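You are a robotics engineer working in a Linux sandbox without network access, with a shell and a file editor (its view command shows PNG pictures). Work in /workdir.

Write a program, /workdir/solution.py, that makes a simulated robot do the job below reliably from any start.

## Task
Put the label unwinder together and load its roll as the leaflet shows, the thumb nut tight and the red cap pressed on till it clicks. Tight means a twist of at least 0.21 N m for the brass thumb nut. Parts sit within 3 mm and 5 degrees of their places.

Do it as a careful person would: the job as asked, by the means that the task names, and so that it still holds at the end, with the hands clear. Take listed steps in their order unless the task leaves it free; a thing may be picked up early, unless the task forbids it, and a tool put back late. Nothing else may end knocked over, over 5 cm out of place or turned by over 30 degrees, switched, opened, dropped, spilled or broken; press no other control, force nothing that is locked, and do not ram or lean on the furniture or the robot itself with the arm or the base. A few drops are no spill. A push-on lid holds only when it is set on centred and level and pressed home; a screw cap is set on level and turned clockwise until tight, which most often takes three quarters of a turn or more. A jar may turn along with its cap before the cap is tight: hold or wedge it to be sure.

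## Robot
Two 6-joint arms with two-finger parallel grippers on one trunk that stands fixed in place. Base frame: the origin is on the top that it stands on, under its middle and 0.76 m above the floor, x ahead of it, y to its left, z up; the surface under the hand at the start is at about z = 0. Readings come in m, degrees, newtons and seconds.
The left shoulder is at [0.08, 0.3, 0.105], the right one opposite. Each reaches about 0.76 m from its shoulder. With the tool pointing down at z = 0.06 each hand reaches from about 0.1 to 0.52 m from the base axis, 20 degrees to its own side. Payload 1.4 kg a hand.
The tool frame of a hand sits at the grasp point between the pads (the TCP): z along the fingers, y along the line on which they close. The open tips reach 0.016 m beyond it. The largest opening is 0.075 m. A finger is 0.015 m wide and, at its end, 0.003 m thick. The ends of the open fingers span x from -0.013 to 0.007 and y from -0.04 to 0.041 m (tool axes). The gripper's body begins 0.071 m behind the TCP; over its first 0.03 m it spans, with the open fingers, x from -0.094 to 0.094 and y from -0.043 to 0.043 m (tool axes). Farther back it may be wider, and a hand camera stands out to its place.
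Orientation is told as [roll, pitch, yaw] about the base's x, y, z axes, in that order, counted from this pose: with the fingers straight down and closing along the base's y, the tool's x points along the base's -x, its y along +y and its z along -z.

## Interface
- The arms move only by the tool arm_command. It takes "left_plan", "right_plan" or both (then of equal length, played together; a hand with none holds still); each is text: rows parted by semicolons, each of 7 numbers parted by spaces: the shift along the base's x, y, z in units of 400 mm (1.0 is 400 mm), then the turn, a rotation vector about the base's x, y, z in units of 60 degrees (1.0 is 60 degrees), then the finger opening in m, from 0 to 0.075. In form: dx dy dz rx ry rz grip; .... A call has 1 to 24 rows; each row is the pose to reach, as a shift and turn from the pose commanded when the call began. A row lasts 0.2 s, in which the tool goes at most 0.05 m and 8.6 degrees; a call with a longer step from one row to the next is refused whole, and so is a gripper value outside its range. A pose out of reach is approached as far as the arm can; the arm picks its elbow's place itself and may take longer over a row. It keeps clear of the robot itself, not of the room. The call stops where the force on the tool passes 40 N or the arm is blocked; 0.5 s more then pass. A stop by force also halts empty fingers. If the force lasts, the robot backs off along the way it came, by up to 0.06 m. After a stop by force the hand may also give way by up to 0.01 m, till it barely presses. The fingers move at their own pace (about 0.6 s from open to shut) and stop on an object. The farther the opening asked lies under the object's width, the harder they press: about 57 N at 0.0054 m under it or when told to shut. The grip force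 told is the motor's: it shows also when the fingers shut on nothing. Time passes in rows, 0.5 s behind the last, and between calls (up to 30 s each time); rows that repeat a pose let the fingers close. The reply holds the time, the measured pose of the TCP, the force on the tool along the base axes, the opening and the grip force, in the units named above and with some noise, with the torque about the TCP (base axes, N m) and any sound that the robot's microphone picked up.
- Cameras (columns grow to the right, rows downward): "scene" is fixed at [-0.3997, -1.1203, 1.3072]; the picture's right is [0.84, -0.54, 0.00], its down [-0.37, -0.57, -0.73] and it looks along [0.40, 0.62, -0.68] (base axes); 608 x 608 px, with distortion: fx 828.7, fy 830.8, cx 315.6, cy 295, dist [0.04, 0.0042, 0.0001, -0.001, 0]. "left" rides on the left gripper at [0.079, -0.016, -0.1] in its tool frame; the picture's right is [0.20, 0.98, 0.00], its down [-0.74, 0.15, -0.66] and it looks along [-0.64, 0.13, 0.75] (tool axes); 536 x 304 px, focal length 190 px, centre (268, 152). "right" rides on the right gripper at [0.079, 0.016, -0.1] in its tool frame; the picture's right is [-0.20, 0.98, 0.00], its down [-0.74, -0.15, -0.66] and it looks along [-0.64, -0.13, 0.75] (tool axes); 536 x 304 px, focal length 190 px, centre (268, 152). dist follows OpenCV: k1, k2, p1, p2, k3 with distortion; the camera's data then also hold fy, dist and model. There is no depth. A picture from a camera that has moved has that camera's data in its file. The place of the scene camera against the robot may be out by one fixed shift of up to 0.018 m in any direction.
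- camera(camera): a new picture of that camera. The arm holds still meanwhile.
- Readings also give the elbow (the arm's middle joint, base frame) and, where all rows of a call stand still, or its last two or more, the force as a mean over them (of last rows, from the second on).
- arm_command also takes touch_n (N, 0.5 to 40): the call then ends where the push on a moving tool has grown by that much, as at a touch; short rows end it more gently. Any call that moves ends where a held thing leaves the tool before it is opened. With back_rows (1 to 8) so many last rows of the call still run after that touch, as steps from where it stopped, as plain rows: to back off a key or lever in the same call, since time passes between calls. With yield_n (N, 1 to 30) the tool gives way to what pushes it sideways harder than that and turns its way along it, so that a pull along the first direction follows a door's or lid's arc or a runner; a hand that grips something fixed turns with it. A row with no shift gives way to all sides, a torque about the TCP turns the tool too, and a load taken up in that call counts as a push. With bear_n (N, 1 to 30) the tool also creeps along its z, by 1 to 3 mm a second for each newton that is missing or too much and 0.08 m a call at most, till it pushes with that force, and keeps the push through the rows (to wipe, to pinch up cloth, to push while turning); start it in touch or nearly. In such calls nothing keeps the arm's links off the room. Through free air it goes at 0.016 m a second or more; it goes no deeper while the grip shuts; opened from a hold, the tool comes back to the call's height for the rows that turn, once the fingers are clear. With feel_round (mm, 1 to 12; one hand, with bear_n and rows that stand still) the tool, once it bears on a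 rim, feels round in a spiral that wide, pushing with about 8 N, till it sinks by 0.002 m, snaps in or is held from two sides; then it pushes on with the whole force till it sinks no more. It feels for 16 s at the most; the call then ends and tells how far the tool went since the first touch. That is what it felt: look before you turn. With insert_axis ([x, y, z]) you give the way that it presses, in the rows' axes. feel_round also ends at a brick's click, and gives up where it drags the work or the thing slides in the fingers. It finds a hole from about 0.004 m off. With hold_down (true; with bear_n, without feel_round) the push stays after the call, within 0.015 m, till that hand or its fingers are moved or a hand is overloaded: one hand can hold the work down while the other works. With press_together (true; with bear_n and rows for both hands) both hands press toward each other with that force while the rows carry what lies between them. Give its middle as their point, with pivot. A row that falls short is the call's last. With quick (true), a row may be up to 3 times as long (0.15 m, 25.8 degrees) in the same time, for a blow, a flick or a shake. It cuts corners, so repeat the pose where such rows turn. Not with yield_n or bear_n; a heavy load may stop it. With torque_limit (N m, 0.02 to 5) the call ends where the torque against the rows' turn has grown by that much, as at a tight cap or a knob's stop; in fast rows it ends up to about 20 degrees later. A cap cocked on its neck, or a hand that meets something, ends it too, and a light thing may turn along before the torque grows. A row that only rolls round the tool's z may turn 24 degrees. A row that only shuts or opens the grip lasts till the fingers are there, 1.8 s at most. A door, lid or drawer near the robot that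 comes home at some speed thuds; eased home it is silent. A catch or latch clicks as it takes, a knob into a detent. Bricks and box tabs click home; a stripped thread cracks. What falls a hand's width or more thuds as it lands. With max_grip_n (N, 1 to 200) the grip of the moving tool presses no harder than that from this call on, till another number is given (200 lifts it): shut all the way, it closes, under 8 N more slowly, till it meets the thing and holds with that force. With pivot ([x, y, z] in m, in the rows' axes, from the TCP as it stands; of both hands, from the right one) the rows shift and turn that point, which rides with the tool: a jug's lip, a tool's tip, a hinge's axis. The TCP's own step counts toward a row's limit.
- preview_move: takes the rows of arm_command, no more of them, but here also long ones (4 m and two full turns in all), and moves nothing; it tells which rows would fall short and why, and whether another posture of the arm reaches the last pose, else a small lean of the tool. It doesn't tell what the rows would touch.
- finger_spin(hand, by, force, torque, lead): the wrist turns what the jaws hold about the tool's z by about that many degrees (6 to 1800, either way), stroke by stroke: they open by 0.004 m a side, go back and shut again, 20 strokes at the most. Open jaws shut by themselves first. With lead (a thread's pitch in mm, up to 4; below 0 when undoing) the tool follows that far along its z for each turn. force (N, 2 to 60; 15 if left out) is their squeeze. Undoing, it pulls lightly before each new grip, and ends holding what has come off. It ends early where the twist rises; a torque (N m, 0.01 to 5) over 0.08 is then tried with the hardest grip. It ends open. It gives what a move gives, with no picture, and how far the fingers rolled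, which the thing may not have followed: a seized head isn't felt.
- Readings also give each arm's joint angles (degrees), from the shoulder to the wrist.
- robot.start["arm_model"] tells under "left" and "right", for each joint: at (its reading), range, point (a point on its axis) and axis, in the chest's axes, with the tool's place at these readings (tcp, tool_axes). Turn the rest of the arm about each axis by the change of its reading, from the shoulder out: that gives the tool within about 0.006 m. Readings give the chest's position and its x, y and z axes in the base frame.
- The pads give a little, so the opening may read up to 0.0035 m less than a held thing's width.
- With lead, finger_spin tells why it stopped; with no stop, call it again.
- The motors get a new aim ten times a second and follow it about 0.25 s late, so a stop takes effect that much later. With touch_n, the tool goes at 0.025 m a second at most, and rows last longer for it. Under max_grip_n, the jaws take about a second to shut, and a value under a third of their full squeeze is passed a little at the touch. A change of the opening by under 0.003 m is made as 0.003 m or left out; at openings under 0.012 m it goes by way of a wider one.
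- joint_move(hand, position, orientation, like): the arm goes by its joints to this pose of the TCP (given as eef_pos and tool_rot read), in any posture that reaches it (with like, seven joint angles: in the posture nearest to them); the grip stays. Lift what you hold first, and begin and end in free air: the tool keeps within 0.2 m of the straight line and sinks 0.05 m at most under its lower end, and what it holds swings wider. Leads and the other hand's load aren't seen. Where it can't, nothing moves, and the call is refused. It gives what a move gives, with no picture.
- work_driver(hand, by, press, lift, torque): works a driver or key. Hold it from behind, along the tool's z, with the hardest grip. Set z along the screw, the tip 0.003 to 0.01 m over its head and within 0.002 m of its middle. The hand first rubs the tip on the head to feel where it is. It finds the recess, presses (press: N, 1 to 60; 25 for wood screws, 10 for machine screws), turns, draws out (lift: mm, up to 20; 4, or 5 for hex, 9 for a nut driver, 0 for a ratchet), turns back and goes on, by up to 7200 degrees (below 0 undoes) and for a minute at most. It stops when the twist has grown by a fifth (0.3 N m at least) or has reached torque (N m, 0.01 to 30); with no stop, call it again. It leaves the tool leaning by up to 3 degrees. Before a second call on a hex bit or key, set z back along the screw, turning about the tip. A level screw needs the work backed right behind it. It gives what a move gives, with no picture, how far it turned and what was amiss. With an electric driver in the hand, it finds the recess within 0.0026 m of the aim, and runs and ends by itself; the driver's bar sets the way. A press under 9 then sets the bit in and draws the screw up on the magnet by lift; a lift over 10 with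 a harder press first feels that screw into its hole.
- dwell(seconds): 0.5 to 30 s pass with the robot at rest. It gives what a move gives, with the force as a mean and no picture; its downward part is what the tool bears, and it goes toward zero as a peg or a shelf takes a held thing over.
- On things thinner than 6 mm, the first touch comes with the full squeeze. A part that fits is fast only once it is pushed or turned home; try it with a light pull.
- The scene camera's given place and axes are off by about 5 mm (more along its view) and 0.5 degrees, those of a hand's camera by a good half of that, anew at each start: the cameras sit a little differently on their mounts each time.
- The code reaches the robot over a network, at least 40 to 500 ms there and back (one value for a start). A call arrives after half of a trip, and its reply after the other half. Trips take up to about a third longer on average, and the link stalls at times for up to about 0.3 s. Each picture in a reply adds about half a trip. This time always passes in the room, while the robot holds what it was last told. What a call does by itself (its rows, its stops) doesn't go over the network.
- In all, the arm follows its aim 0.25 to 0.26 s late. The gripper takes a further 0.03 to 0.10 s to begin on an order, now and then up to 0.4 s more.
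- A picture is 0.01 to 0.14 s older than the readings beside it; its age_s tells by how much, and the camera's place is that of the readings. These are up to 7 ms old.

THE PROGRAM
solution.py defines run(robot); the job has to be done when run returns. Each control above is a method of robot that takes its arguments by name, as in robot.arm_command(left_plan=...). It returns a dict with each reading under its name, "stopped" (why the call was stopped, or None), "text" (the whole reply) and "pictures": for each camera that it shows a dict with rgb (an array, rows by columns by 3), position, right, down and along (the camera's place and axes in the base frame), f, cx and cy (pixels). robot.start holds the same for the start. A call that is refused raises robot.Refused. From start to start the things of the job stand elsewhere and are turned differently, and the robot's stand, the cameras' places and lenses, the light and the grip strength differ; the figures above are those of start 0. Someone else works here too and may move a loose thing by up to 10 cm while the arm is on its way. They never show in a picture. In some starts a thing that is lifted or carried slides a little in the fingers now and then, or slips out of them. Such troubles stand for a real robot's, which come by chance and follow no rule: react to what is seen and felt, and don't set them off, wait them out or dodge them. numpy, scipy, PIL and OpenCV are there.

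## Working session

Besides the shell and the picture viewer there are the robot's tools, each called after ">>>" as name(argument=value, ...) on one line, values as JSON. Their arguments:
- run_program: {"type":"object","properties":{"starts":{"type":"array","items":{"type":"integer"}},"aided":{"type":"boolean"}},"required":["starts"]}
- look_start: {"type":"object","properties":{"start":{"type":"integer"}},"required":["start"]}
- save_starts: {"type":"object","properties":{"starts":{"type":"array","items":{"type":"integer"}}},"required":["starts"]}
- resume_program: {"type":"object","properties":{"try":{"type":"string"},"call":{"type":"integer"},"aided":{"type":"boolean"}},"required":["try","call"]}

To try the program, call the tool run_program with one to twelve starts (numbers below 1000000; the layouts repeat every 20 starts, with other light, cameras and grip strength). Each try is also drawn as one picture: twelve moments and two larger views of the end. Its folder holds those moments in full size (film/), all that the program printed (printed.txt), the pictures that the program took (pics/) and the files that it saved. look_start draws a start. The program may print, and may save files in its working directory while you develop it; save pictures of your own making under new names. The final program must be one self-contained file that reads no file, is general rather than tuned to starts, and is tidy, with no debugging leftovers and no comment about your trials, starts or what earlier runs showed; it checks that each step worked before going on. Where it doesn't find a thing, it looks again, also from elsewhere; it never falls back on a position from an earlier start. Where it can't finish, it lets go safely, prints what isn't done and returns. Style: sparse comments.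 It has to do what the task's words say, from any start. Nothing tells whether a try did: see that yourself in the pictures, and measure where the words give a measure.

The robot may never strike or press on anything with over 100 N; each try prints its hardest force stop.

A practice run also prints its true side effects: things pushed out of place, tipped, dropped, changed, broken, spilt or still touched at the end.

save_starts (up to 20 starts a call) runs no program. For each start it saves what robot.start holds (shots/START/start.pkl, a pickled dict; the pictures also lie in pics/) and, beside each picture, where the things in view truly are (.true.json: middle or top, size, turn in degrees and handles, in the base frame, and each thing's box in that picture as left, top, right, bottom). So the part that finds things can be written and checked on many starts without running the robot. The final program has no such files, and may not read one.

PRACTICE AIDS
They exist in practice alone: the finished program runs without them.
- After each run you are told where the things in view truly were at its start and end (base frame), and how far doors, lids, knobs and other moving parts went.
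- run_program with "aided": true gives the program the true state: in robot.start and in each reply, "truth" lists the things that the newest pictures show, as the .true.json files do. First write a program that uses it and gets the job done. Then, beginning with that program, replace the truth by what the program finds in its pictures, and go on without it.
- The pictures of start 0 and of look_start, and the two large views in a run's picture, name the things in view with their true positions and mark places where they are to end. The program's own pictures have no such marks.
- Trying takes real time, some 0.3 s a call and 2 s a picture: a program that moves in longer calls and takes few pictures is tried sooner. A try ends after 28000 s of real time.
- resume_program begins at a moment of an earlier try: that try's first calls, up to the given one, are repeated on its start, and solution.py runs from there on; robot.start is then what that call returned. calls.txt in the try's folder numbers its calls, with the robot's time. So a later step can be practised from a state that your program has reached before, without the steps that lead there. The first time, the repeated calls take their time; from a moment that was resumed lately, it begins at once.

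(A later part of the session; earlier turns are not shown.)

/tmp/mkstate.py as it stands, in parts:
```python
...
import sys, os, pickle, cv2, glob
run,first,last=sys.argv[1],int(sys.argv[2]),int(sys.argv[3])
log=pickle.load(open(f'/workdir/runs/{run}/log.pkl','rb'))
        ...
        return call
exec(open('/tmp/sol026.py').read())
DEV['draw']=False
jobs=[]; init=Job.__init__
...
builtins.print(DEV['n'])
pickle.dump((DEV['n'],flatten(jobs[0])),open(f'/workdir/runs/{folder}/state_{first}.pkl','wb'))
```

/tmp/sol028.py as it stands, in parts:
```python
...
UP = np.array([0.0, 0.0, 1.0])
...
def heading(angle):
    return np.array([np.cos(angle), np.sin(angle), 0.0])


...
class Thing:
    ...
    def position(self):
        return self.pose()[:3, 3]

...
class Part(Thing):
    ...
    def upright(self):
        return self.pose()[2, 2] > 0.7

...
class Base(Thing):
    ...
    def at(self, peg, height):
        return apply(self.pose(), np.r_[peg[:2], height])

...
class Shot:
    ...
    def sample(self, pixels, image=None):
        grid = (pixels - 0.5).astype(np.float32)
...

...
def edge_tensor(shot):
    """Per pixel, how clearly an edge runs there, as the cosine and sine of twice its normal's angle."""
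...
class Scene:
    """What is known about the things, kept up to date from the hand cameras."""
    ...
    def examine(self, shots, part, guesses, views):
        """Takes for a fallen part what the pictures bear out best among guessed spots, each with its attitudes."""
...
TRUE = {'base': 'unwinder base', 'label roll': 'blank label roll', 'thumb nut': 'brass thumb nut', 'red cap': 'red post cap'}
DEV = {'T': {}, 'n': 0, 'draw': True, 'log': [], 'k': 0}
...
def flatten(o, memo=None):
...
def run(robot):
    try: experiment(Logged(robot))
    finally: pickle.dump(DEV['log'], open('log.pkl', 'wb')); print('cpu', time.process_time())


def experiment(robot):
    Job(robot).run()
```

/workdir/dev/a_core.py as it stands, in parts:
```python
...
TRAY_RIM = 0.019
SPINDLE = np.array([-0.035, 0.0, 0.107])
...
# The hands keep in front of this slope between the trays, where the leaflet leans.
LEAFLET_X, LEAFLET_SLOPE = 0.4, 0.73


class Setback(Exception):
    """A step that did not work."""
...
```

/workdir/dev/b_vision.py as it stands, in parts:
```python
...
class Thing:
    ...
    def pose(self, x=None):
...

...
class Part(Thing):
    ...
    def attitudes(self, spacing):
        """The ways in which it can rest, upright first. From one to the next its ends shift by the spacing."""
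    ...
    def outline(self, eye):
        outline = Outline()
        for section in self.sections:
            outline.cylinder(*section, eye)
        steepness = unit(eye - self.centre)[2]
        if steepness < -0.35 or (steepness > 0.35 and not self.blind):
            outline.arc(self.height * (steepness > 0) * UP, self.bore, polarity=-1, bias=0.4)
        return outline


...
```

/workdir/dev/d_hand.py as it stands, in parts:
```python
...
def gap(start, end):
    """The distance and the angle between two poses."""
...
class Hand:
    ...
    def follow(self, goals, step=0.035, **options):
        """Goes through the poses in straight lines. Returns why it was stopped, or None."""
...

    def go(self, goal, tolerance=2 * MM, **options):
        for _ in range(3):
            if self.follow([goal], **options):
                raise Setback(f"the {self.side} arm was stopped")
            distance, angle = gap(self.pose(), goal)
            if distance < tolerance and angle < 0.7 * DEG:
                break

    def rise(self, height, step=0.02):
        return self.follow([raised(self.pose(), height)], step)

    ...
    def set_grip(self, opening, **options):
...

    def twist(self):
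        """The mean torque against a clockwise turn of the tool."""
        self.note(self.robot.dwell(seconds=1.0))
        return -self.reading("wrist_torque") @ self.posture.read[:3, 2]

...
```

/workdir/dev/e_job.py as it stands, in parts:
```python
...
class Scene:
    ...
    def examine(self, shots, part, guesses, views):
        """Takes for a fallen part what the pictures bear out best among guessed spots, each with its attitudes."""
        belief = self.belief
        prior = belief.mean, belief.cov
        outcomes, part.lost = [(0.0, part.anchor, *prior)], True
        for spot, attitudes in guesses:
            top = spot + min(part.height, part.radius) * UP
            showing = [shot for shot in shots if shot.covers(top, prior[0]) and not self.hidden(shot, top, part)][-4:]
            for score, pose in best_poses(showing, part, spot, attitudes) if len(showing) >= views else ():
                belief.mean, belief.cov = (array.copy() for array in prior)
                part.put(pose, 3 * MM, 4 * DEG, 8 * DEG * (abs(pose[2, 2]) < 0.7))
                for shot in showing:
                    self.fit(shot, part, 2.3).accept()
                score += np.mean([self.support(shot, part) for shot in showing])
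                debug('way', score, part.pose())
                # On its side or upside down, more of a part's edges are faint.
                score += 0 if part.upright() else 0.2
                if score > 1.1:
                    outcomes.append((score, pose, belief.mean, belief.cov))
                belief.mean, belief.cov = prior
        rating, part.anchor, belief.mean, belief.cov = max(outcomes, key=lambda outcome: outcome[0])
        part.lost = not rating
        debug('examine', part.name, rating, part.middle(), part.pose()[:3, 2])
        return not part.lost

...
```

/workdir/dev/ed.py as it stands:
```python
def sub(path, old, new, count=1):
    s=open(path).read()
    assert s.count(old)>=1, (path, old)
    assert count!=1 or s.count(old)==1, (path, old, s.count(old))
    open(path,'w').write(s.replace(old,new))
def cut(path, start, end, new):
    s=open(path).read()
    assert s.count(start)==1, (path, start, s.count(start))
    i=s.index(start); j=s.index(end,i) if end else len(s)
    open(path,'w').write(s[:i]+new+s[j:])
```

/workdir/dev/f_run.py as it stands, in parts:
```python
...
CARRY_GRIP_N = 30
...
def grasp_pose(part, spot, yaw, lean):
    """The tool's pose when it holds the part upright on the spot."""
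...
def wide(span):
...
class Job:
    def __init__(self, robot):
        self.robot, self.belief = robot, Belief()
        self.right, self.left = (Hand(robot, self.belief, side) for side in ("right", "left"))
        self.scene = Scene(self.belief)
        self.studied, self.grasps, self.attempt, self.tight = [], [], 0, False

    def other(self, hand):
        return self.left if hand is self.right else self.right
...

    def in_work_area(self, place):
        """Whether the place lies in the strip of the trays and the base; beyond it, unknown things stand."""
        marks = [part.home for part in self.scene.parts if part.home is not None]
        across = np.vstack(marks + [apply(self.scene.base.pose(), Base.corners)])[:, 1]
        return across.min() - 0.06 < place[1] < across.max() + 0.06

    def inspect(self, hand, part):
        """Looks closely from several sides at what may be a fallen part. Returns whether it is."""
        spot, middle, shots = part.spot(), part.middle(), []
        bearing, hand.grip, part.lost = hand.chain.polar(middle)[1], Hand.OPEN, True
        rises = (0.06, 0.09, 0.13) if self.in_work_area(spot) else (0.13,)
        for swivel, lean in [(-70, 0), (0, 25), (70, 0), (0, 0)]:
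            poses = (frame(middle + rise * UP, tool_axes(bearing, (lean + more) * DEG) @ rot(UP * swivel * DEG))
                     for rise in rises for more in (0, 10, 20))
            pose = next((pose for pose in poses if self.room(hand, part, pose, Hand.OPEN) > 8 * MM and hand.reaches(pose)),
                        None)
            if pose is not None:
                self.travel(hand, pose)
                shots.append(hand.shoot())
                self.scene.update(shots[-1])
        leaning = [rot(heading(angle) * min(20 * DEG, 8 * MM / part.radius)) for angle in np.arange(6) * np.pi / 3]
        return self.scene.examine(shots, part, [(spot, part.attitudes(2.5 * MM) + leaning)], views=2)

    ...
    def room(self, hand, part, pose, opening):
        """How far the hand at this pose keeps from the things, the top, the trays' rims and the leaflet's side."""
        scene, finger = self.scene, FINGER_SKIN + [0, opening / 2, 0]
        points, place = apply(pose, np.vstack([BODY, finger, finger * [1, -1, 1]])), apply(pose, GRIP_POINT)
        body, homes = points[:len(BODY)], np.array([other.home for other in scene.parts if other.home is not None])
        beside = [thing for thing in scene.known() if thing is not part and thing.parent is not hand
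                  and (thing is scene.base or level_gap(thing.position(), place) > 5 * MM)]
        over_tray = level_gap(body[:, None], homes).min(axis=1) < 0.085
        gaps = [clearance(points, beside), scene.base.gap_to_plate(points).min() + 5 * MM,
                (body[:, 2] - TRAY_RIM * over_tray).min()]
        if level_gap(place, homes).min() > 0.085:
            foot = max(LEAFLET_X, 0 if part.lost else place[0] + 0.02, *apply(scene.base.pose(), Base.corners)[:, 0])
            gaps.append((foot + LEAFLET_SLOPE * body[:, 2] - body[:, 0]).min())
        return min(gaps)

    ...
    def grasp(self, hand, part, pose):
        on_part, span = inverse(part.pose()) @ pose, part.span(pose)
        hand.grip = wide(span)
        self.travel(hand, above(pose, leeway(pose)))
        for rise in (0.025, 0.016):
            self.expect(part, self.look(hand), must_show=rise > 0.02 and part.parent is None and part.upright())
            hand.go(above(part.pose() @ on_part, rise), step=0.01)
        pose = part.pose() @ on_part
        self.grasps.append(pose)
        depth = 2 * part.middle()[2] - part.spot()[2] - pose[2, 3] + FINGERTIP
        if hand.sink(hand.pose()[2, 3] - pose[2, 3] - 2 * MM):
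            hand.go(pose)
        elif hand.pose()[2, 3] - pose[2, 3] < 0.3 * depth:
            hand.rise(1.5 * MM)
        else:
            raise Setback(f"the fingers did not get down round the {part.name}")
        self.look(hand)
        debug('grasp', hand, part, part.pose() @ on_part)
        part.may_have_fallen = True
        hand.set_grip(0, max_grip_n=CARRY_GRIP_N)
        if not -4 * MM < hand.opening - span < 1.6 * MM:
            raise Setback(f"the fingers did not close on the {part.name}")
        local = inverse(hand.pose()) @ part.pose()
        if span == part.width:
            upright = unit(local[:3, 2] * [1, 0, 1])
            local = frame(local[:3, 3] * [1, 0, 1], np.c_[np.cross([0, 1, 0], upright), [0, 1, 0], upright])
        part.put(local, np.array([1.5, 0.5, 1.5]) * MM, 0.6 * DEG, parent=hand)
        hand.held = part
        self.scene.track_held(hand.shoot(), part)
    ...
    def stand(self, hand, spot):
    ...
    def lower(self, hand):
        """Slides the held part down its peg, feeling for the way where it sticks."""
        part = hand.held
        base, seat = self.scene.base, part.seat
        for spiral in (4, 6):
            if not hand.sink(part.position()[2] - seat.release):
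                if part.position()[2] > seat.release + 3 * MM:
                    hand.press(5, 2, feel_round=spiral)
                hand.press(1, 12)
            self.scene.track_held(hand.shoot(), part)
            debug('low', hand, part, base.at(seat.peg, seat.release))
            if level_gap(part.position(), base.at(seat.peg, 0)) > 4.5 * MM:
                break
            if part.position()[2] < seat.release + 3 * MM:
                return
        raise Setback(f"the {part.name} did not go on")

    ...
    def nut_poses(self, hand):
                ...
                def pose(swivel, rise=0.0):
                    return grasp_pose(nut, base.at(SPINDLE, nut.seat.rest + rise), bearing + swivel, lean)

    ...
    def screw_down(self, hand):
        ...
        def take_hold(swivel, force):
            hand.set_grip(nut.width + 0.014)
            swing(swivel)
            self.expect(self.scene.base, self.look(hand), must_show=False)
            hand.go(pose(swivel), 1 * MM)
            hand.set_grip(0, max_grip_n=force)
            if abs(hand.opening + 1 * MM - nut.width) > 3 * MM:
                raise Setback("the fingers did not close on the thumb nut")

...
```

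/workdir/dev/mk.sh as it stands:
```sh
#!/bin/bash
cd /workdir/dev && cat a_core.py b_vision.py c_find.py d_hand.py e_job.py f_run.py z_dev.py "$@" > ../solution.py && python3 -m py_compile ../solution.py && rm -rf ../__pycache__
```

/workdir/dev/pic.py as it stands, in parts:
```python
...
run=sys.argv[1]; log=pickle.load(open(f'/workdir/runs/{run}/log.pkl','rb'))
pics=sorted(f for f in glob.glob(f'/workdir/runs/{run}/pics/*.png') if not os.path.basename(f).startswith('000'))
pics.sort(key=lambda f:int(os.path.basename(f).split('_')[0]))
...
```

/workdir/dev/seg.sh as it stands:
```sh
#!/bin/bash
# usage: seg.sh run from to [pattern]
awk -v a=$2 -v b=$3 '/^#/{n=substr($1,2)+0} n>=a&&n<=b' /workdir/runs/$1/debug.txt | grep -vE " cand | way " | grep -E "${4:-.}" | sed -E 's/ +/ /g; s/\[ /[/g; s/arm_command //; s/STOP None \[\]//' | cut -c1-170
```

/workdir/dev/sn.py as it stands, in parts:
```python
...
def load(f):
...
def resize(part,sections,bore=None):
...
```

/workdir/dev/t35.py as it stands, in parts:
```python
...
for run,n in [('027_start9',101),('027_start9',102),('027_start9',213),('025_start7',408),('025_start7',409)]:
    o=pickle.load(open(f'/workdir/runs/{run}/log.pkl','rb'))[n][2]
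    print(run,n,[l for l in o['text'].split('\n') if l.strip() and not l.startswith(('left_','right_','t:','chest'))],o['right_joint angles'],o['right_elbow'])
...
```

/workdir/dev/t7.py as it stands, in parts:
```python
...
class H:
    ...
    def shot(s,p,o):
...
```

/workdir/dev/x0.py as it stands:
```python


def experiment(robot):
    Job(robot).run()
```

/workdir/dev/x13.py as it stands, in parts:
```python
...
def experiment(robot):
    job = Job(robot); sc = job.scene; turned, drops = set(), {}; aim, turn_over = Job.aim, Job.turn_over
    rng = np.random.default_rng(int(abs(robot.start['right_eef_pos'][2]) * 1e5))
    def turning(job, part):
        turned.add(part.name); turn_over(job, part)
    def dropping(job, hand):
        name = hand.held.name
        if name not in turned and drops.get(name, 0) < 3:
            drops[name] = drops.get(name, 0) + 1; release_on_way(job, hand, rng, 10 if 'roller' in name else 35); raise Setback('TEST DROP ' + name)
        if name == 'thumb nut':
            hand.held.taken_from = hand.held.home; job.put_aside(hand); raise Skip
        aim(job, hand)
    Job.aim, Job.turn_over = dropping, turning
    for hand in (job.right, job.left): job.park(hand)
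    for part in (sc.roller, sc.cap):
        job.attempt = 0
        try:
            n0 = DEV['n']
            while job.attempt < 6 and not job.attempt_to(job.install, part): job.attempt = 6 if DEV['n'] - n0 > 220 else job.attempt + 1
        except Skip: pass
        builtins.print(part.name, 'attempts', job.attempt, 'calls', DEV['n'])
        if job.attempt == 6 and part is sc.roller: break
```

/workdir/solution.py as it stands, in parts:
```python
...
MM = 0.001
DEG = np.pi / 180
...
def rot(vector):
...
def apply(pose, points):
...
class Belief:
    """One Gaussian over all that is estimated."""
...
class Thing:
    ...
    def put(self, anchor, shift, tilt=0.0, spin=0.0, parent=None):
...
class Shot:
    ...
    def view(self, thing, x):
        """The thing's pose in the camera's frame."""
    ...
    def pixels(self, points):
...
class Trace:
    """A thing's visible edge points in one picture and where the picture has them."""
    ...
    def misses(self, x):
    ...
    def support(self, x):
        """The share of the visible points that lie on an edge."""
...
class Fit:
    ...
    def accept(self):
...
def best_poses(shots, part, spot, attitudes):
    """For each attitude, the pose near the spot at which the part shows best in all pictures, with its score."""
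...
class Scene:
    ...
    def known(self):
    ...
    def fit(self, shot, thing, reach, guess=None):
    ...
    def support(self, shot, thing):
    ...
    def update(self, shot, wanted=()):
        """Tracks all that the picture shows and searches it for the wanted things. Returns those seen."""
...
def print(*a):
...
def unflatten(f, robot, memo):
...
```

View /tmp/pic.png

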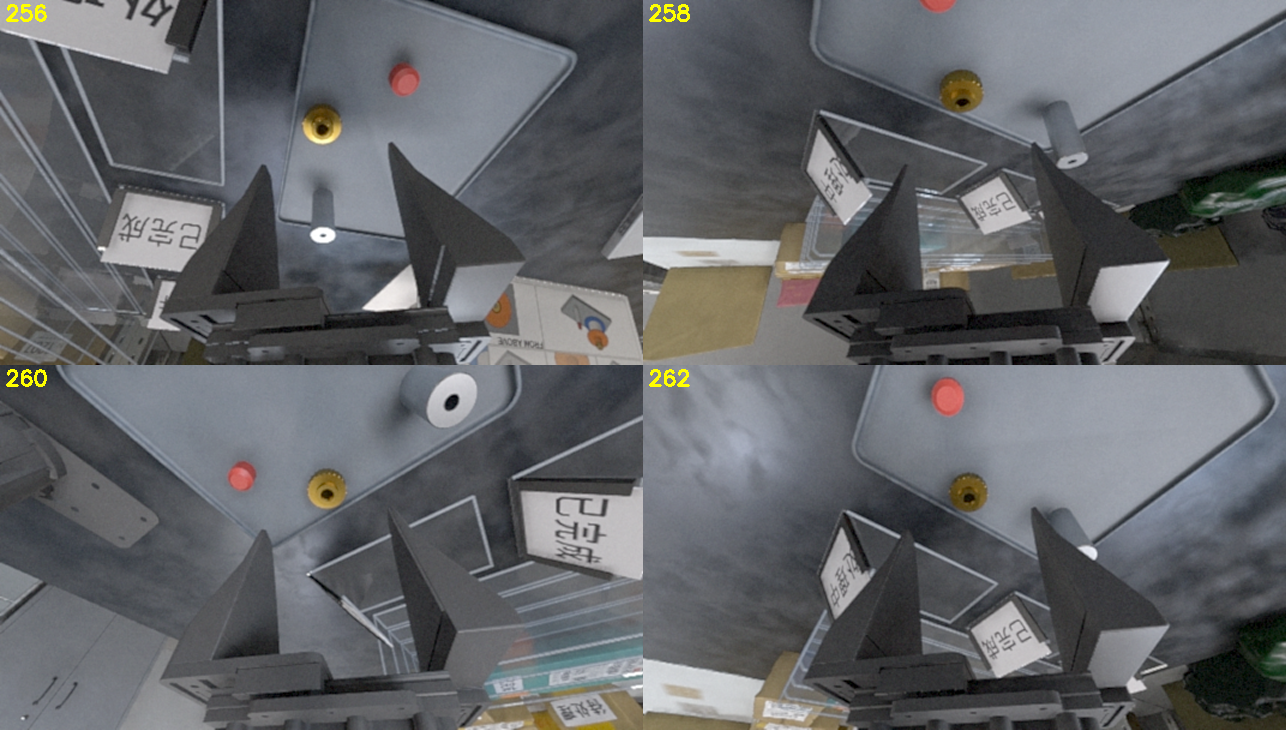

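```bash
cd /workdir/dev; ./seg.sh 028_start59 236 263 "track (thumb|red|guide)" | cut -c1-100 | sed -n '1,6p;18,30p'; ls ../runs/028_start59/pics | grep png | tail -2; grep -E "peg thumb|grasp miss" ../runs/028_start59/debug.txt | tail -6 | cut -c1-100; cat > zoom.py <<'E'
# usage: zoom.py run call:x:y ... -> /tmp/pic.png (crops round the pixel)
import sys, pickle, glob, os, cv2, numpy as np
run=sys.argv[1]; log=pickle.load(open(f'/workdir/runs/{run}/log.pkl','rb'))
pics=sorted((f for f in glob.glob(f'/workdir/runs/{run}/pics/*.png') if not os.path.basename(f).startswith('000')),key=lambda f:int(os.path.basename(f).split('_')[0]))
cams=[i for i,e in enumerate(log) if e[0]=='camera']; ims=[]
for a in sys.argv[2:]:
    c,x,y=map(int,a.split(':')); k=int(np.searchsorted(cams,c)); im=cv2.imread(pics[k]); im=(255*(im/255)**.65).astype(np.uint8)
    im=cv2.resize(cv2.getRectSubPix(im,(70,70),(x,y)),(280,280),interpolation=cv2.INTER_CUBIC); cv2.putText(im,str(cams[k]),(5,20),0,.7,(0,255,255),2); ims.append(im)
while len(ims)%4: ims.append(ims[0]*0)
cv2.imwrite('/tmp/pic.png',np.vstack([np.hstack(ims[i:i+4]) for i in range(0,len(ims),4)]))
E
python3 zoom.py 028_start59 240:268:115 256:268:104 258:265:76 260:272:103 262:271:106 372:268:100 392:268:110 410:268:85
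```

```text
#237 track thumb nut OK sup 0.96 sh 0.77 su 1.7 re 2.5 [242.2 -426.3 5.5] true None None
#237 track guide roller OK sup 0.97 sh 1.00 su 1.4 re 2.5 [312.7 -434.7 5.4] true None None
#237 track red cap OK sup 0.91 sh 1.00 su 1.0 re 2.5 [184. -412.5 6.4] true None None
#239 track thumb nut OK sup 0.91 sh 0.77 su 1.4 re 2.5 [242.2 -426.3 5.5] true None None
#239 track guide roller OK sup 0.89 sh 1.00 su 2.3 re 2.5 [312.5 -434.8 5.5] true None None
#239 track red cap OK sup 0.90 sh 1.00 su 1.4 re 2.5 [184. -412.6 6.1] true None None
#260 track guide roller OK sup 0.78 sh 0.88 su 1.4 re 3.7 [312.7 -435. 5.4] true None None
#260 track red cap OK sup 0.95 sh 1.00 su 0.6 re 2.5 [184.2 -413. 5.5] true None None
#262 track red cap OK sup 0.90 sh 1.00 su 2.5 re 2.5 [184.2 -413. 5.6] true None None
664_right.png
672_right.png
#246 grasp miss (tool) [-0.7 -1.   0.3] [-0.   0.2  0.3] F [ 1.8 -2.5  0.3]
#388 grasp miss (tool) [ 0.3  0.6 -1. ] [ 0.1 -0.   0. ] F [-0.5  0.2  2.7]
#413 peg thumb nut OK sup 0.93 sh 0.65 su 3.6 re 2.0 [177.3 -74.7  90.3] true None None
#547 peg thumb nut OK sup 0.82 sh 0.68 su 3.3 re 2.0 [176.9 -77.   86.4] true None None
#558 grasp miss (tool) [ 0.1 -0.   1. ] [-0.   0.4  0.1] F [-0.7  0.5  0.6]
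#594 grasp miss (tool) [-0.  -0.5  0.6] [-0.1 -0.1 -0. ] F [1.1 0.7 0.3]
```

View /tmp/pic.png

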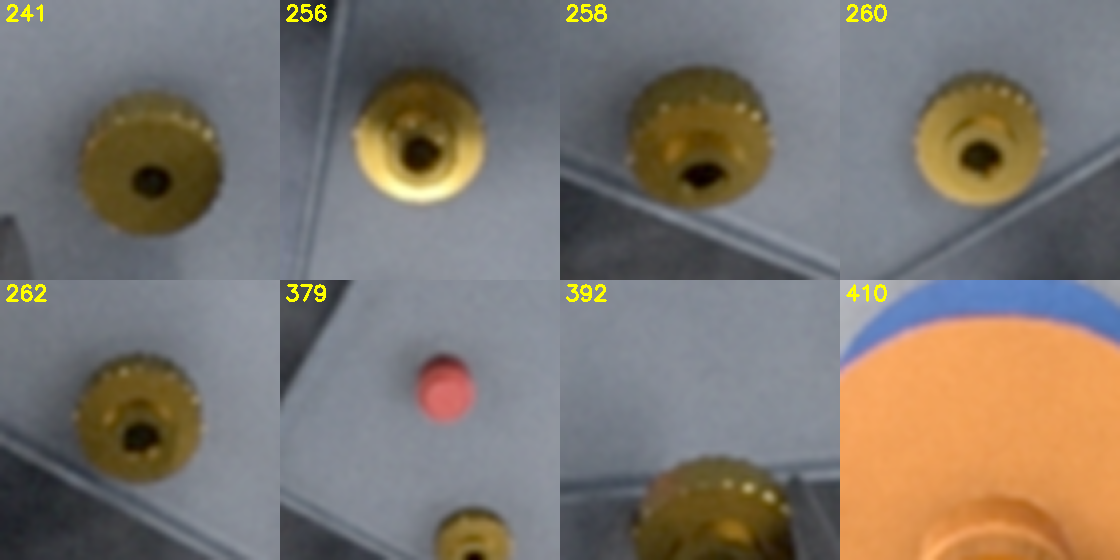

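```bash
cd /workdir/dev; sed -e 's#/tmp/sol026.py#'"'"'+sys.argv[3]+'"'"'#' -e 's/,int(sys.argv\[3\])/,0/' /tmp/mkstate.py > mkstate.py; grep -n "exec\|^run" mkstate.py; time python3 mkstate.py 028_start59 250 /tmp/sol028.py; grep -l "examine thumb nut" ../runs/*/debug.txt | while read f; do d=$(dirname $f); [ -d $d/pics ] && grep -H "examine thumb nut [12]" $f | sed -E 's/ +/ /g; s/.*runs.//; s/.debug.txt//' | cut -c1-130; done | grep -v 028_
```

```text
3:run,first,last=sys.argv[1],int(sys.argv[2]),0
20:exec(open(''+sys.argv[3]+'').read())
250
024_start1:#421 examine thumb nut 1.84 [ 337. -254.5 10.3] [-0.01 0.03 1. ] true ([0.344, -0.255, 0.012], 0)
024_start1:#429 examine thumb nut 1.72 [ 335.7 -254.2 13.9] [ 0.02 -0. 1. ] true ([0.344, -0.255, 0.012], 0)
025_start11:#283 examine thumb nut 1.24 [ 325.2 -492.5 11.4] [-0.04 0.04 1. ] true ([0.359, -0.718, 0.011], 180)
025_start11:#308 examine thumb nut 1.26 [ 354.9 -719. 7.2] [ 0.01 -0.06 1. ] true ([0.359, -0.718, 0.011], 180)
025_start11:#316 examine thumb nut 1.59 [ 355.9 -720.1 13.7] [ 0.03 0.01 -1. ] true ([0.359, -0.718, 0.011], 180)
025_start11:#349 examine thumb nut 1.27 [ 185.5 -212.9 15.6] [ 0.08 -1. -0.03] true ([0.186, -0.213, 0.014], 90)
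025_start11:#357 examine thumb nut 1.42 [ 191.4 -212.6 15. ] [ 0.12 -0.99 -0.01] true ([0.186, -0.213, 0.014], 90)
025_start11:#388 examine thumb nut 1.78 [ 200.3 -374.8 10.3] [-0.02 0. 1. ] true ([0.199, -0.375, 0.008], 0)
025_start11:#396 examine thumb nut 1.67 [ 201.6 -375. 8.2] [-0. -0. 1.] true ([0.199, -0.375, 0.008], 0)
025_start16:#1037 examine thumb nut 1.16 [ 396.2 -362.8 10.3] [-0.09 0.01 1. ] true ([0.454, -0.067, 0.014], 145)
025_start16:#1095 examine thumb nut 1.07 [406.6 252.7 12.5] [-0.12 -0.01 0.99] true ([0.454, -0.067, 0.014], 145)
025_start16:#1171 examine thumb nut 1.25 [400.5 250.2 12.2] [-0.07 0.11 0.99] true ([0.454, -0.067, 0.014], 145)
025_start16:#1218 examine thumb nut 1.29 [ 391.1 -360. 13.6] [-0.05 0.01 1. ] true ([0.454, -0.067, 0.014], 145)
025_start7:#319 examine thumb nut 1.29 [ 499.5 -307.4 21.8] [ 0.1 0.99 -0.08] true ([0.36, -0.344, 0.143], 49)
025_start7:#336 examine thumb nut 1.50 [ 445. -118.9 7. ] [-0.06 -0.02 -1. ] true ([0.36, -0.344, 0.143], 49)
025_start7:#344 examine thumb nut 1.45 [ 444.7 -119.7 10.9] [-0.07 0.04 -1. ] true ([0.36, -0.344, 0.143], 49)
025_start7:#381 examine thumb nut 1.41 [ 278.5 -267.3 18.1] [-0.41 -0.91 0.01] true ([0.287, -0.263, 0.015], 90)
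025_start7:#389 examine thumb nut 1.47 [ 279.9 -267.1 15.5] [-0.4 -0.92 0. ] true ([0.287, -0.263, 0.015], 90)
025_start7:#418 examine thumb nut 1.70 [ 118.8 -192.7 14.9] [-0.06 -0.08 0.99] true ([0.184, -0.168, 0.041], 12)
025_start7:#426 examine thumb nut 1.31 [ 120.5 -191.6 11. ] [ 0. 0.13 -0.99] true ([0.184, -0.168, 0.041], 12)
025_start7:#444 examine thumb nut 1.46 [ 119.3 -191.3 7.2] [0.1 0.06 0.99] true ([0.184, -0.168, 0.041], 12)
025_start7:#451 examine thumb nut 1.49 [ 120. -190.7 8.6] [ 0.05 0.06 -1. ] true ([0.184, -0.168, 0.041], 12)
025_start7:#482 examine thumb nut 1.68 [ 280.8 -251. 2.3] [ 0.06 -0.02 -1. ] true ([0.284, -0.246, 0.008], 180)
025_start7:#490 examine thumb nut 1.50 [ 278.6 -249.9 9.2] [ 0.01 0.01 -1. ] true ([0.284, -0.246, 0.008], 180)
025_start7:#520 examine thumb nut 1.30 [ 200.3 -185.7 15. ] [ 0.15 -0.99 0.03] true ([0.206, -0.182, 0.015], 90)
025_start7:#528 examine thumb nut 1.47 [ 200.2 -185.1 16. ] [ 0.15 -0.99 0. ] true ([0.206, -0.182, 0.015], 90)
025_start7:#560 examine thumb nut 1.66 [ 281.6 -252.3 6.5] [-0.06 0.02 1. ] true ([0.287, -0.248, 0.008], 0)
025_start7:#568 examine thumb nut 1.65 [ 280.6 -251.4 9.2] [-0.02 -0.01 1. ] true ([0.287, -0.248, 0.008], 0)
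real	0m49.832s
user	0m50.602s
sys	0m0.633s
```

```bash
cd /workdir/dev; ls /tmp/sol*.py; mkdir -p cases; python3 - <<'E'
s=open('mkstate.py').read()
s=s.replace("try: experiment(","""ex=Scene.examine
def e2(sc,shots,part,guesses,*a,**k):
    if len(guesses)==1 and len(guesses[0][1])>1:
        t=DEV['T'].get(TRUE.get(part.name,part.name)); albums=[h.__dict__.pop('album',[]) for h in (jobs[0].right,jobs[0].left)]
        pickle.dump((flatten([jobs[0],shots]),part.name,guesses[0][0],t),open(f'/workdir/dev/cases/{folder}_{DEV["n"]}_{part.name.split()[-1]}.pkl','wb'))
        jobs[0].right.album,jobs[0].left.album=albums
    return ex(sc,shots,part,guesses,*a,**k)
Scene.examine=e2
try: experiment(""")
s=s[:s.index("pickle.dump((DEV['n'],flatten")]
open('mkcases.py','w').write(s)
E
(timeout 560 python3 mkcases.py 028_start59 368 /tmp/sol028.py; timeout 300 python3 mkcases.py 025_start11 397 /tmp/sol025.py) & timeout 570 python3 mkcases.py 025_start7 569 /tmp/sol025.py; wait; ls cases
```

```text
/tmp/sol.py
/tmp/sol025.py
/tmp/sol026.py
/tmp/sol027.py
/tmp/sol028.py
368
guide roller attempts 1 calls 152
red cap attempts 3 calls 298
569
guide roller attempts 1 calls 133
red cap attempts 6 calls 232
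397
025_start11_101_roller.pkl
025_start11_172_cap.pkl
025_start11_186_cap.pkl
025_start11_201_cap.pkl
025_start11_216_cap.pkl
025_start11_230_cap.pkl
025_start11_291_nut.pkl
025_start11_316_nut.pkl
025_start11_357_nut.pkl
025_start11_396_nut.pkl
025_start11_61_roller.pkl
025_start7_118_roller.pkl
025_start7_188_cap.pkl
025_start7_203_cap.pkl
025_start7_232_cap.pkl
025_start7_262_cap.pkl
025_start7_330_nut.pkl
025_start7_344_nut.pkl
025_start7_389_nut.pkl
025_start7_426_nut.pkl
025_start7_451_nut.pkl
025_start7_490_nut.pkl
025_start7_528_nut.pkl
025_start7_568_nut.pkl
025_start7_78_roller.pkl
028_start59_262_nut.pkl
028_start59_291_nut.pkl
028_start59_318_nut.pkl
028_start59_340_nut.pkl
028_start59_367_nut.pkl
```

```bash
cd /workdir/dev; cat > caselib.py <<'E'
import sys, os, pickle, glob
os.makedirs('/tmp/rp',exist_ok=True); os.chdir('/tmp/rp')
exec(open('/workdir/solution.py').read())
DEV['draw']=False
def load(name):
    f,pname,spot,t=pickle.load(open(f'/workdir/dev/cases/{name}.pkl','rb')); job,shots=unflatten(f,None,{})
    for old, new in zip(job.scene.parts, Scene(Belief()).parts):
        old.__dict__.update({k: v for k, v in new.__dict__.items() if k not in ('belief', 'index', 'parent', 'anchor', 'lost', 'only_seen_from', 'home', 'seen_by', 'taken_from', 'may_have_fallen')})
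    return job,shots,next(p for p in job.scene.parts if p.name==pname),spot,t
def crop(sc,shot,part,k=8,h=20):
    x=sc.belief.mean; tr=Trace(shot,part,sc.known(),x,1.5); c=shot.pixels(apply(shot.view(part,x),part.centre)).astype(int)
    im=np.pad(shot.rgb,((h,h),(h,h),(0,0)))[c[1]:c[1]+2*h,c[0]:c[0]+2*h,::-1]; im=cv2.resize((255*(im/255)**.65).astype(np.uint8),None,fx=k,fy=k,interpolation=cv2.INTER_CUBIC)
    for p,e,st in zip(shot.pixels(apply(shot.view(part,x),tr.points)),tr.misses(x),tr.strength):
        cv2.circle(im,tuple(int(v) for v in (p-c+h)*k),1,(0,255,0) if abs(e)<.9 and st>2 else (0,0,255),-1)
    return im
E
cat > t35.py <<'E'
exec(open('/workdir/dev/caselib.py').read())
rows=[]
cases=[(load(n),u) for n,u in [('028_start59_262_nut',0),('025_start11_316_nut',0),('025_start7_490_nut',0),('025_start7_568_nut',1),('025_start11_396_nut',1)]]
for neck,r in [(4.3,8),(5,8),(6,8),(6,7),(6,7.5),(7,7.5),(5,7)]:
    out=[]
    for (job,shots,part,spot,t),up in cases:
        sc,b=job.scene,job.belief; prior=b.mean,b.cov; b.mean,b.cov=b.mean.copy(),b.cov.copy()
        part.sections=np.array([(14.1,neck,16),(r,0,neck)])*MM; part.solids=[(np.zeros(2),*s) for s in part.sections]
        (score,pose),=best_poses(shots,part,spot,[np.eye(3) if up else rot([0,np.pi,0])])
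        part.put(pose,3*MM,1*DEG)
        for s in shots: sc.fit(s,part,2.3).accept()
        out.append('%.2f+%.2f z%.1f'%(score,np.mean([sc.support(s,part) for s in shots]),part.spot()[2]*1e3))
        if (neck,r)==(6,7.5): rows.append(np.hstack([crop(sc,s,part,6) for s in (shots*2)[:4]]))
        b.mean,b.cov=prior
    builtins.print(neck,r,*out,sep='  ')
cv2.imwrite('/tmp/pic.png',np.vstack(rows[:4]))
E
python3 t35.py
```

```text
Traceback (most recent call last):
  File "/workdir/dev/t35.py", line 9, in <module>
    (score,pose),=best_poses(shots,part,spot,[np.eye(3) if up else rot([0,np.pi,0])])
                  ~~~~~~~~~~^^^^^^^^^^^^^^^^^^^^^^^^^^^^^^^^^^^^^^^^^^^^^^^^^^^^^^^^^
  File "<string>", line 678, in best_poses
  File "<string>", line 654, in part_scores
AttributeError: 'Shot' object has no attribute 'of_interest'
```

View /tmp/pic.png

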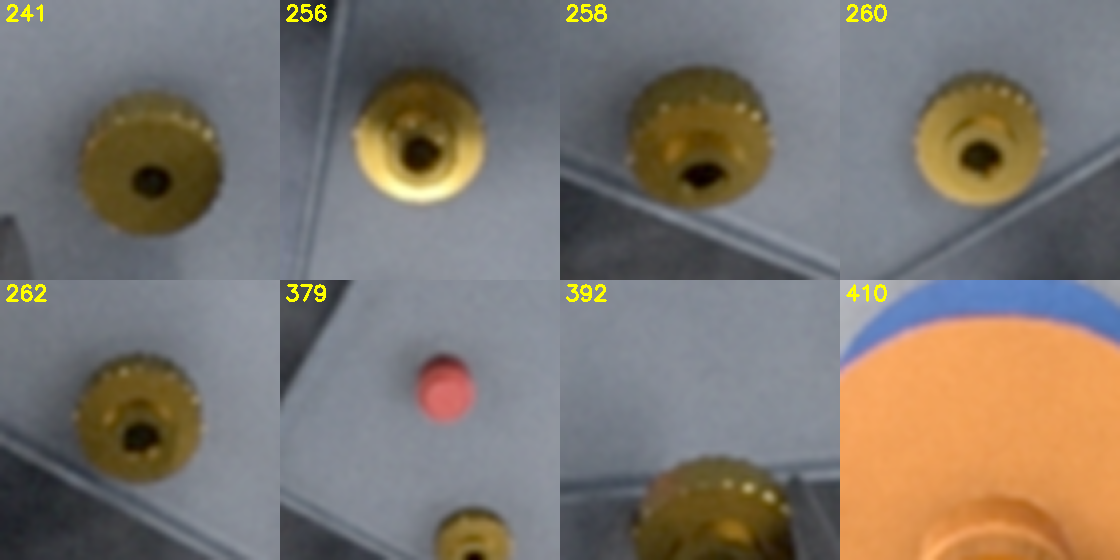

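```bash
cd /workdir/dev; sed -i 's/^DEV\[.draw.\]=False/&; Shot.of_interest=1.0/' caselib.py; python3 t35.py
```

```text
4.3  8  0.69+0.49 z10.0  0.75+0.63 z5.4  0.71+0.59 z1.1  0.80+0.85 z1.1  0.80+0.88 z0.2
5  8  0.69+0.50 z10.3  0.75+0.64 z5.9  0.70+0.58 z1.5  0.79+0.84 z1.0  0.80+0.86 z0.1
6  8  0.64+0.47 z10.6  0.71+0.61 z6.6  0.63+0.57 z2.2  0.79+0.80 z1.0  0.80+0.79 z0.1
6  7  0.72+0.46 z12.1  0.75+0.59 z6.3  0.70+0.52 z2.1  0.79+0.80 z1.0  0.80+0.79 z0.1
6  7.5  0.69+0.50 z4.9  0.74+0.61 z6.4  0.67+0.55 z2.0  0.79+0.80 z1.0  0.80+0.79 z0.1
7  7.5  0.69+0.45 z11.4  0.73+0.56 z7.3  0.65+0.53 z2.9  0.80+0.73 z1.0  0.79+0.73 z-0.1
5  7  0.73+0.47 z11.5  0.77+0.56 z5.5  0.72+0.56 z1.4  0.79+0.84 z1.0  0.80+0.86 z0.1
```

View /tmp/pic.png

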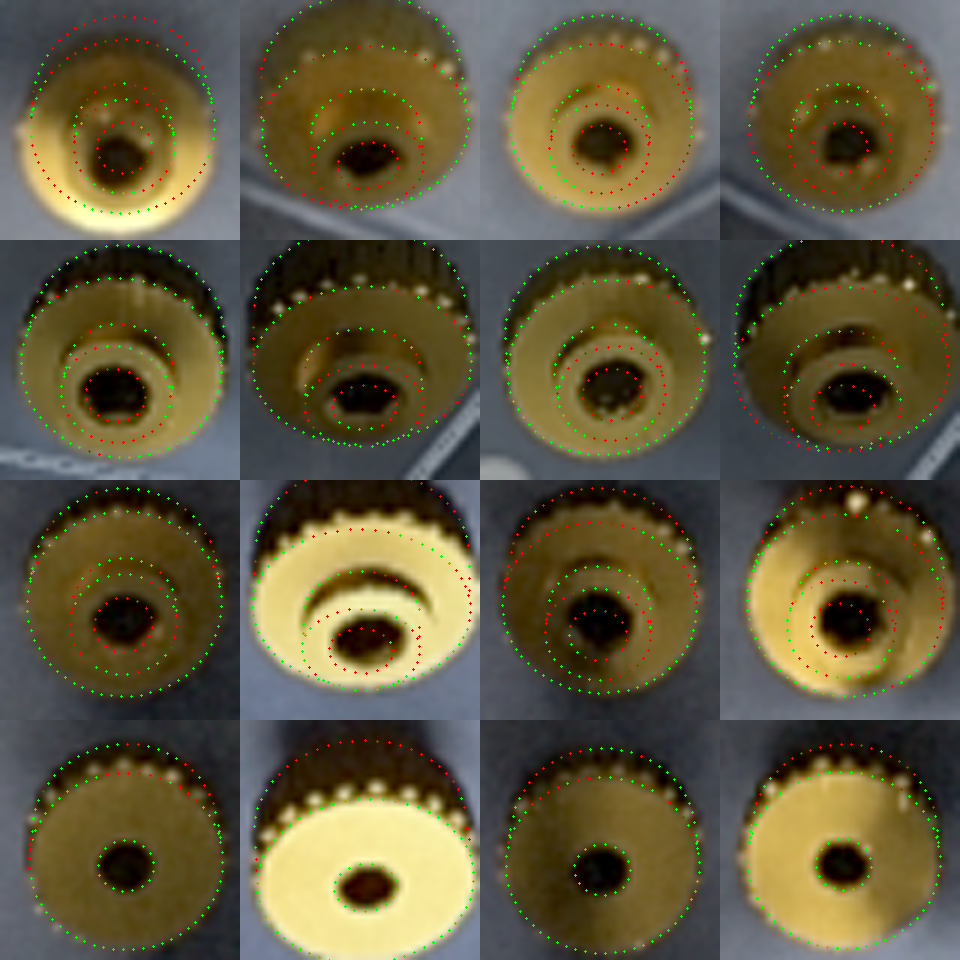

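```bash
cd /workdir/dev; python3 - <<'E'
from ed import *
sub('b_vision.py','self.bore, polarity=-1, bias=0.4)','self.bore, polarity=-np.sign(steepness), bias=0.4)')
E
./mk.sh x0.py; cat > t36.py <<'E'
exec(open('/workdir/dev/caselib.py').read())
for f in sorted(glob.glob('/workdir/dev/cases/*%s.pkl'%sys.argv[2]))[int(sys.argv[1])::2]:
    n=os.path.basename(f)[:-4]; job,shots,part,spot,t=load(n); best={}
    def debug(k,*a):
        if k=='way':
            c=int(round(np.degrees(np.arccos(np.clip(a[1][2,2],-1,1)))/45)*45); best[c]=max(best.get(c,0),a[0])
    ok=job.scene.examine(shots,part,[(spot,part.attitudes(2.5*MM)+[rot(heading(angle) * min(20 * DEG, 8 * MM / part.radius)) for angle in np.arange(6) * np.pi / 3])],views=2)
    builtins.print(n,len(shots),'true',t and t['tilt'],'->',ok and round(np.degrees(np.arccos(part.pose()[2,2]))),' '.join('%d:%.2f'%kv for kv in sorted(best.items())),flush=True)
E
(python3 t36.py 0 '' > /tmp/a.txt & python3 t36.py 1 '' > /tmp/b.txt; wait); cat /tmp/a.txt /tmp/b.txt | sort -t_ -k4,4.3 -k1,3
```

```text
025_start11_172_cap 4 true 90 -> 87 0:1.26 45:1.10 90:1.34 135:0.98 180:0.94
025_start11_186_cap 4 true 90 -> 90 0:1.19 45:1.02 90:1.34 135:0.94 180:0.87
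025_start11_201_cap 4 true 90 -> 90 0:1.20 45:1.05 90:1.44 135:1.03 180:0.87
025_start11_216_cap 4 true 90 -> 90 0:1.24 45:1.02 90:1.42 135:0.96 180:0.88
025_start11_230_cap 4 true 90 -> 90 0:1.19 45:1.01 90:1.41 135:1.00 180:0.88
025_start7_188_cap 4 true 0 -> False 0:0.15 90:0.17 135:0.21 180:0.13
025_start7_203_cap 4 true 0 -> 0 0:1.68 90:1.06 135:0.83 180:1.21
025_start7_232_cap 4 true 0 -> 0 0:1.53 90:1.00 135:0.65 180:1.18
025_start7_262_cap 4 true 0 -> 1 0:1.60 90:1.01 135:0.76 180:1.21
025_start11_291_nut 4 true 180 -> False 0:0.04 90:0.07 180:0.03
025_start11_316_nut 4 true 180 -> 179 0:1.28 90:0.79 180:1.46
025_start11_357_nut 4 true 90 -> 91 0:0.74 45:0.69 90:1.16 180:0.67
025_start11_396_nut 4 true 0 -> 0 0:1.67 90:0.71 180:1.20
025_start7_330_nut 4 true 49 -> False 0:0.23 45:0.22 90:0.35 180:0.23
025_start7_344_nut 4 true 49 -> 178 0:1.22 90:0.77 180:1.35
025_start7_389_nut 4 true 90 -> 90 0:0.71 45:0.56 90:1.27 180:0.61
025_start7_426_nut 4 true 12 -> 178 0:1.27 45:1.31 90:0.70 180:1.28
025_start7_451_nut 3 true 12 -> 176 0:1.36 90:0.74 180:1.19
025_start7_490_nut 4 true 180 -> 179 0:1.36 90:0.72 180:1.37
025_start7_528_nut 4 true 90 -> 90 0:0.61 45:0.62 90:1.27 180:0.56
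025_start7_568_nut 4 true 0 -> 1 0:1.65 90:0.66 180:1.14
028_start59_262_nut 4 true None -> 179 0:1.29 45:1.13 90:0.73 180:1.22
028_start59_291_nut 4 true None -> 177 0:1.31 90:0.76 180:1.17
028_start59_318_nut 4 true None -> 177 0:1.28 45:1.19 90:0.74 180:1.27
028_start59_340_nut 4 true None -> 178 0:1.32 45:1.12 90:0.73 180:1.32
028_start59_367_nut 4 true None -> 179 0:1.39 90:0.76 180:1.22
025_start11_101_roller 4 true 180 -> 0 0:1.61 45:0.49 90:0.45
025_start11_61_roller 4 true 90 -> 89 0:0.48 45:0.60 90:1.44
025_start7_118_roller 4 true 180 -> 0 0:1.64 45:0.71 90:0.48
025_start7_78_roller 4 true 90 -> 90 0:0.45 45:0.50 90:1.45
```

```bash
cd /workdir/dev; cat > t37.py <<'E'
exec(open('/workdir/dev/caselib.py').read())
def debug(*a): pass
for n in '025_start11_316 025_start7_344 025_start7_426 025_start7_451 025_start7_490 028_start59_262 028_start59_291 028_start59_367 025_start11_396 025_start7_568'.split():
    job,shots,part,spot,t=load(n+'_nut'); sc=job.scene
    sc.examine(shots,part,[(spot,[np.eye(3)])],views=2); x=sc.belief.mean
    ring=np.array([[r*heading(a)+part.height*UP for a in np.arange(24)*np.pi/12] for r in (7.5*MM,8.5*MM,9.5*MM)])
    builtins.print(n,[round(float(np.linalg.norm(s.sample(s.pixels(apply(s.view(part,x),ring)),edge_tensor(s)),axis=-1).mean()),2) for s in shots])
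E
python3 t37.py; grep -E "^#429 way" ../runs/024_start1/debug.txt | cut -c1-80
```

```text
025_start11_316 [0.69, 0.6, 0.73, 0.66]
025_start7_344 [0.62, 0.77, 0.53, 0.76]
025_start7_426 [0.42, 0.73, 0.83, 0.7]
025_start7_451 [0.54, 0.79, 0.7]
025_start7_490 [0.51, 0.76, 0.55, 0.62]
028_start59_262 [0.83, 0.63, 0.68, 0.65]
028_start59_291 [0.78, 0.65, 0.7, 0.47]
028_start59_367 [0.89, 0.74, 0.65, 0.59]
025_start11_396 [0.76, 0.34, 0.23, 0.48]
025_start7_568 [0.24, 0.1, 0.45, 0.43]
#429 way 1.72 [ 335.5 -254.2    5.9] [ 0.02 -0.    1.  ]
#429 way 1.19 [ 336.  -254.5   26.2] [-0.04  0.02 -1.  ]
#429 way 1.57 [ 335.3 -253.8    5.8] [ 0.03 -0.02  1.  ]
#429 way 1.51 [ 334.7 -253.9    5.8] [ 0.05 -0.02  1.  ]
#429 way 1.54 [ 334.7 -254.4    5.9] [0.04 0.   1.  ]
#429 way 1.60 [ 335.6 -254.5    5.9] [0.01 0.01 1.  ]
#429 way 1.64 [ 336.2 -254.4    5.9] [-0.01 -0.    1.  ]
#429 way 1.63 [ 336.4 -253.9    6. ] [-0.01 -0.01  1.  ]
```

```bash
cd /workdir/dev; python3 - <<'E'
from ed import *
sub('e_job.py','''                score += 0 if part.upright() else 0.2''','''                score += 0 if part.upright() else 0.32 if part is self.nut else 0.2''')
sub('e_job.py',"more of a part's edges are faint.","more of a part's edges are faint, most so brass on brass.")
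cut('d_hand.py','    def go(self','    def rise(','''    def go(self, goal, tolerance=2 * MM, **options):
        for count in range(3):
            stopped = self.follow([goal], **options)
            distance, angle = gap(self.pose(), goal)
            if stopped or (count > 0 and distance > 0.01):
                raise Setback(f"the {self.side} arm was held up")
            if distance < tolerance and angle < 0.7 * DEG:
                break

''')
sub('d_hand.py','''    def twist(self):''','''    def close_on(self, span, force):
        """Shuts the fingers. Returns whether they stopped on something that wide."""
        self.set_grip(0, max_grip_n=force)
        return -4 * MM < self.opening - span < 1.4 * MM

    def twist(self):''')
f='f_run.py'
sub(f,'''        hand.set_grip(0, max_grip_n=CARRY_GRIP_N)
        if not -4 * MM < hand.opening - span < 1.6 * MM:''','''        if not hand.close_on(span, CARRY_GRIP_N):''')
sub(f,'''            hand.set_grip(0, max_grip_n=force)
            if abs(hand.opening + 1 * MM - nut.width) > 3 * MM:
''','''            if not hand.close_on(nut.width, force):
                self.nut_lift += 2 * MM * np.sign(hand.opening - nut.width)
''')
sub(f,'''                    return grasp_pose(nut, base.at(SPINDLE, nut.seat.rest + rise), bearing + swivel, lean)''','''                    spot = base.at(SPINDLE, nut.seat.rest + self.nut_lift + rise)
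                    return grasp_pose(nut, spot, bearing + swivel, lean)''')
sub(f,'''= [], [], 0, False
''','''= [], [], 0, False
        self.nut_lift = 2 * MM  # keeps the fingertips off the wider hub under the nut
''')
sub(f,'''        self.grasps.append(pose)
        depth''','''        depth''')
sub(f,'''        hand.grip = wide(span)
''','''        hand.grip = wide(span)
        self.grasps.append(pose)
''')
cut(f,'    def in_work_area(','    def inspect(','''    def beyond_work(self, places):
        """How far the places lie to the side of the parts and the base. Out there, other things stand."""
        marks = [part.home for part in self.scene.parts if part.home is not None]
        across = np.vstack(marks + [apply(self.scene.base.pose(), Base.corners)])[:, 1]
        return np.maximum(across.min() - places[..., 1], places[..., 1] - across.max())

''')
sub(f,'if self.in_work_area(spot) else','if self.beyond_work(spot) < 0.06 else')
sub(f,'''                (body[:, 2] - TRAY_RIM * over_tray).min()]''','''                (body[:, 2] - TRAY_RIM * over_tray).min(),
                np.maximum(SIGN_DISTANCE - self.beyond_work(body), body[:, 2] - SIGN_HEIGHT).min()]''')
sub(f,"the top, the trays' rims and the leaflet's side.","the top, the trays' rims, the signs and the leaflet.")
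sub('a_core.py','''LEAFLET_X, LEAFLET_SLOPE = 0.4, 0.73
''','''LEAFLET_X, LEAFLET_SLOPE = 0.4, 0.73
# This far to the side of the parts they keep above the signs.
SIGN_DISTANCE, SIGN_HEIGHT = 0.105, 0.07
''')
sub(f,'''        for spiral in (4, 6):
''','''        safely_on = np.clip(seat.rim - 0.015, seat.release + 3 * MM, seat.rest + 0.025)
        for spiral, low_enough in [(4, seat.release + 3 * MM), (6, safely_on)]:
''')
sub(f,'''            if part.position()[2] < seat.release + 3 * MM:
                return''','''            if part.position()[2] < low_enough:
                return''')
E
python3 - <<'E'
# residual after repeated go() moves cannot be read from the log; check the sign geometry instead
import json,glob,numpy as np
for s in range(20):
    T=[]
    for f in glob.glob(f'/workdir/shots/{s}/pics/*.true.json'): 
        d=json.load(open(f)); T+=d if isinstance(d,list) else d.get('things',[])
    ys=[t['centre'][1] for t in T if t['name'] in('guide roller','brass thumb nut','red post cap')]
    o=[]
    for t in T:
        if t['centre'][1]<min(ys)-.05:
            a=np.radians(t['yaw']); h=abs(np.sin(a))*t['size'][0]/2+abs(np.cos(a))*t['size'][1]/2; o.append((round(min(ys)-t['centre'][1]-h,3),t['foot_top_z'][1]))
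    print(s,[(float(a),b) for a,b in sorted(set(o))[:2]],end='; ')
E
./mk.sh x13.py
```

```text
0 [(0.106, 0.053), (0.113, 0.06)]; 1 [(0.123, 0.053), (0.13, 0.06)]; 2 [(0.103, 0.053), (0.11, 0.06)]; 3 [(0.09, 0.053), (0.097, 0.06)]; 4 []; 5 [(0.126, 0.053), (0.133, 0.06)]; 6 [(0.107, 0.053), (0.114, 0.06)]; 7 [(0.113, 0.053), (0.12, 0.06)]; 8 [(0.1, 0.053), (0.107, 0.06)]; 9 []; 10 [(0.091, 0.053), (0.098, 0.06)]; 11 [(0.119, 0.053), (0.126, 0.06)]; 12 [(0.09, 0.053), (0.097, 0.06)]; 13 [(0.091, 0.053), (0.098, 0.06)]; 14 [(0.104, 0.053), (0.111, 0.06)]; 15 [(0.119, 0.053), (0.126, 0.06)]; 16 [(0.131, 0.053), (0.138, 0.06)]; 17 [(0.127, 0.053), (0.134, 0.06)]; 18 [(0.108, 0.053), (0.115, 0.06)]; 19 [(0.101, 0.053), (0.108, 0.06)]; 
```

```bash
cd /workdir/dev; sed -i 's/SIGN_DISTANCE, SIGN_HEIGHT = 0.105, 0.07/SIGN_DISTANCE, SIGN_HEIGHT = 0.085, 0.065/' a_core.py; sed -i 's/for part in (sc.roller, sc.cap):/for part in (sc.roller, sc.cap, sc.nut):/; s/        job.attempt = 0$/        job.attempt = 0; job.grasps = []/; s/> 220/> 280/' x13.py; ./mk.sh x13.py; cp ../solution.py /tmp/sol029.py; python3 -m pyflakes ../solution.py 2>&1 | head
```

```text
python3.13: No module named pyflakes
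```

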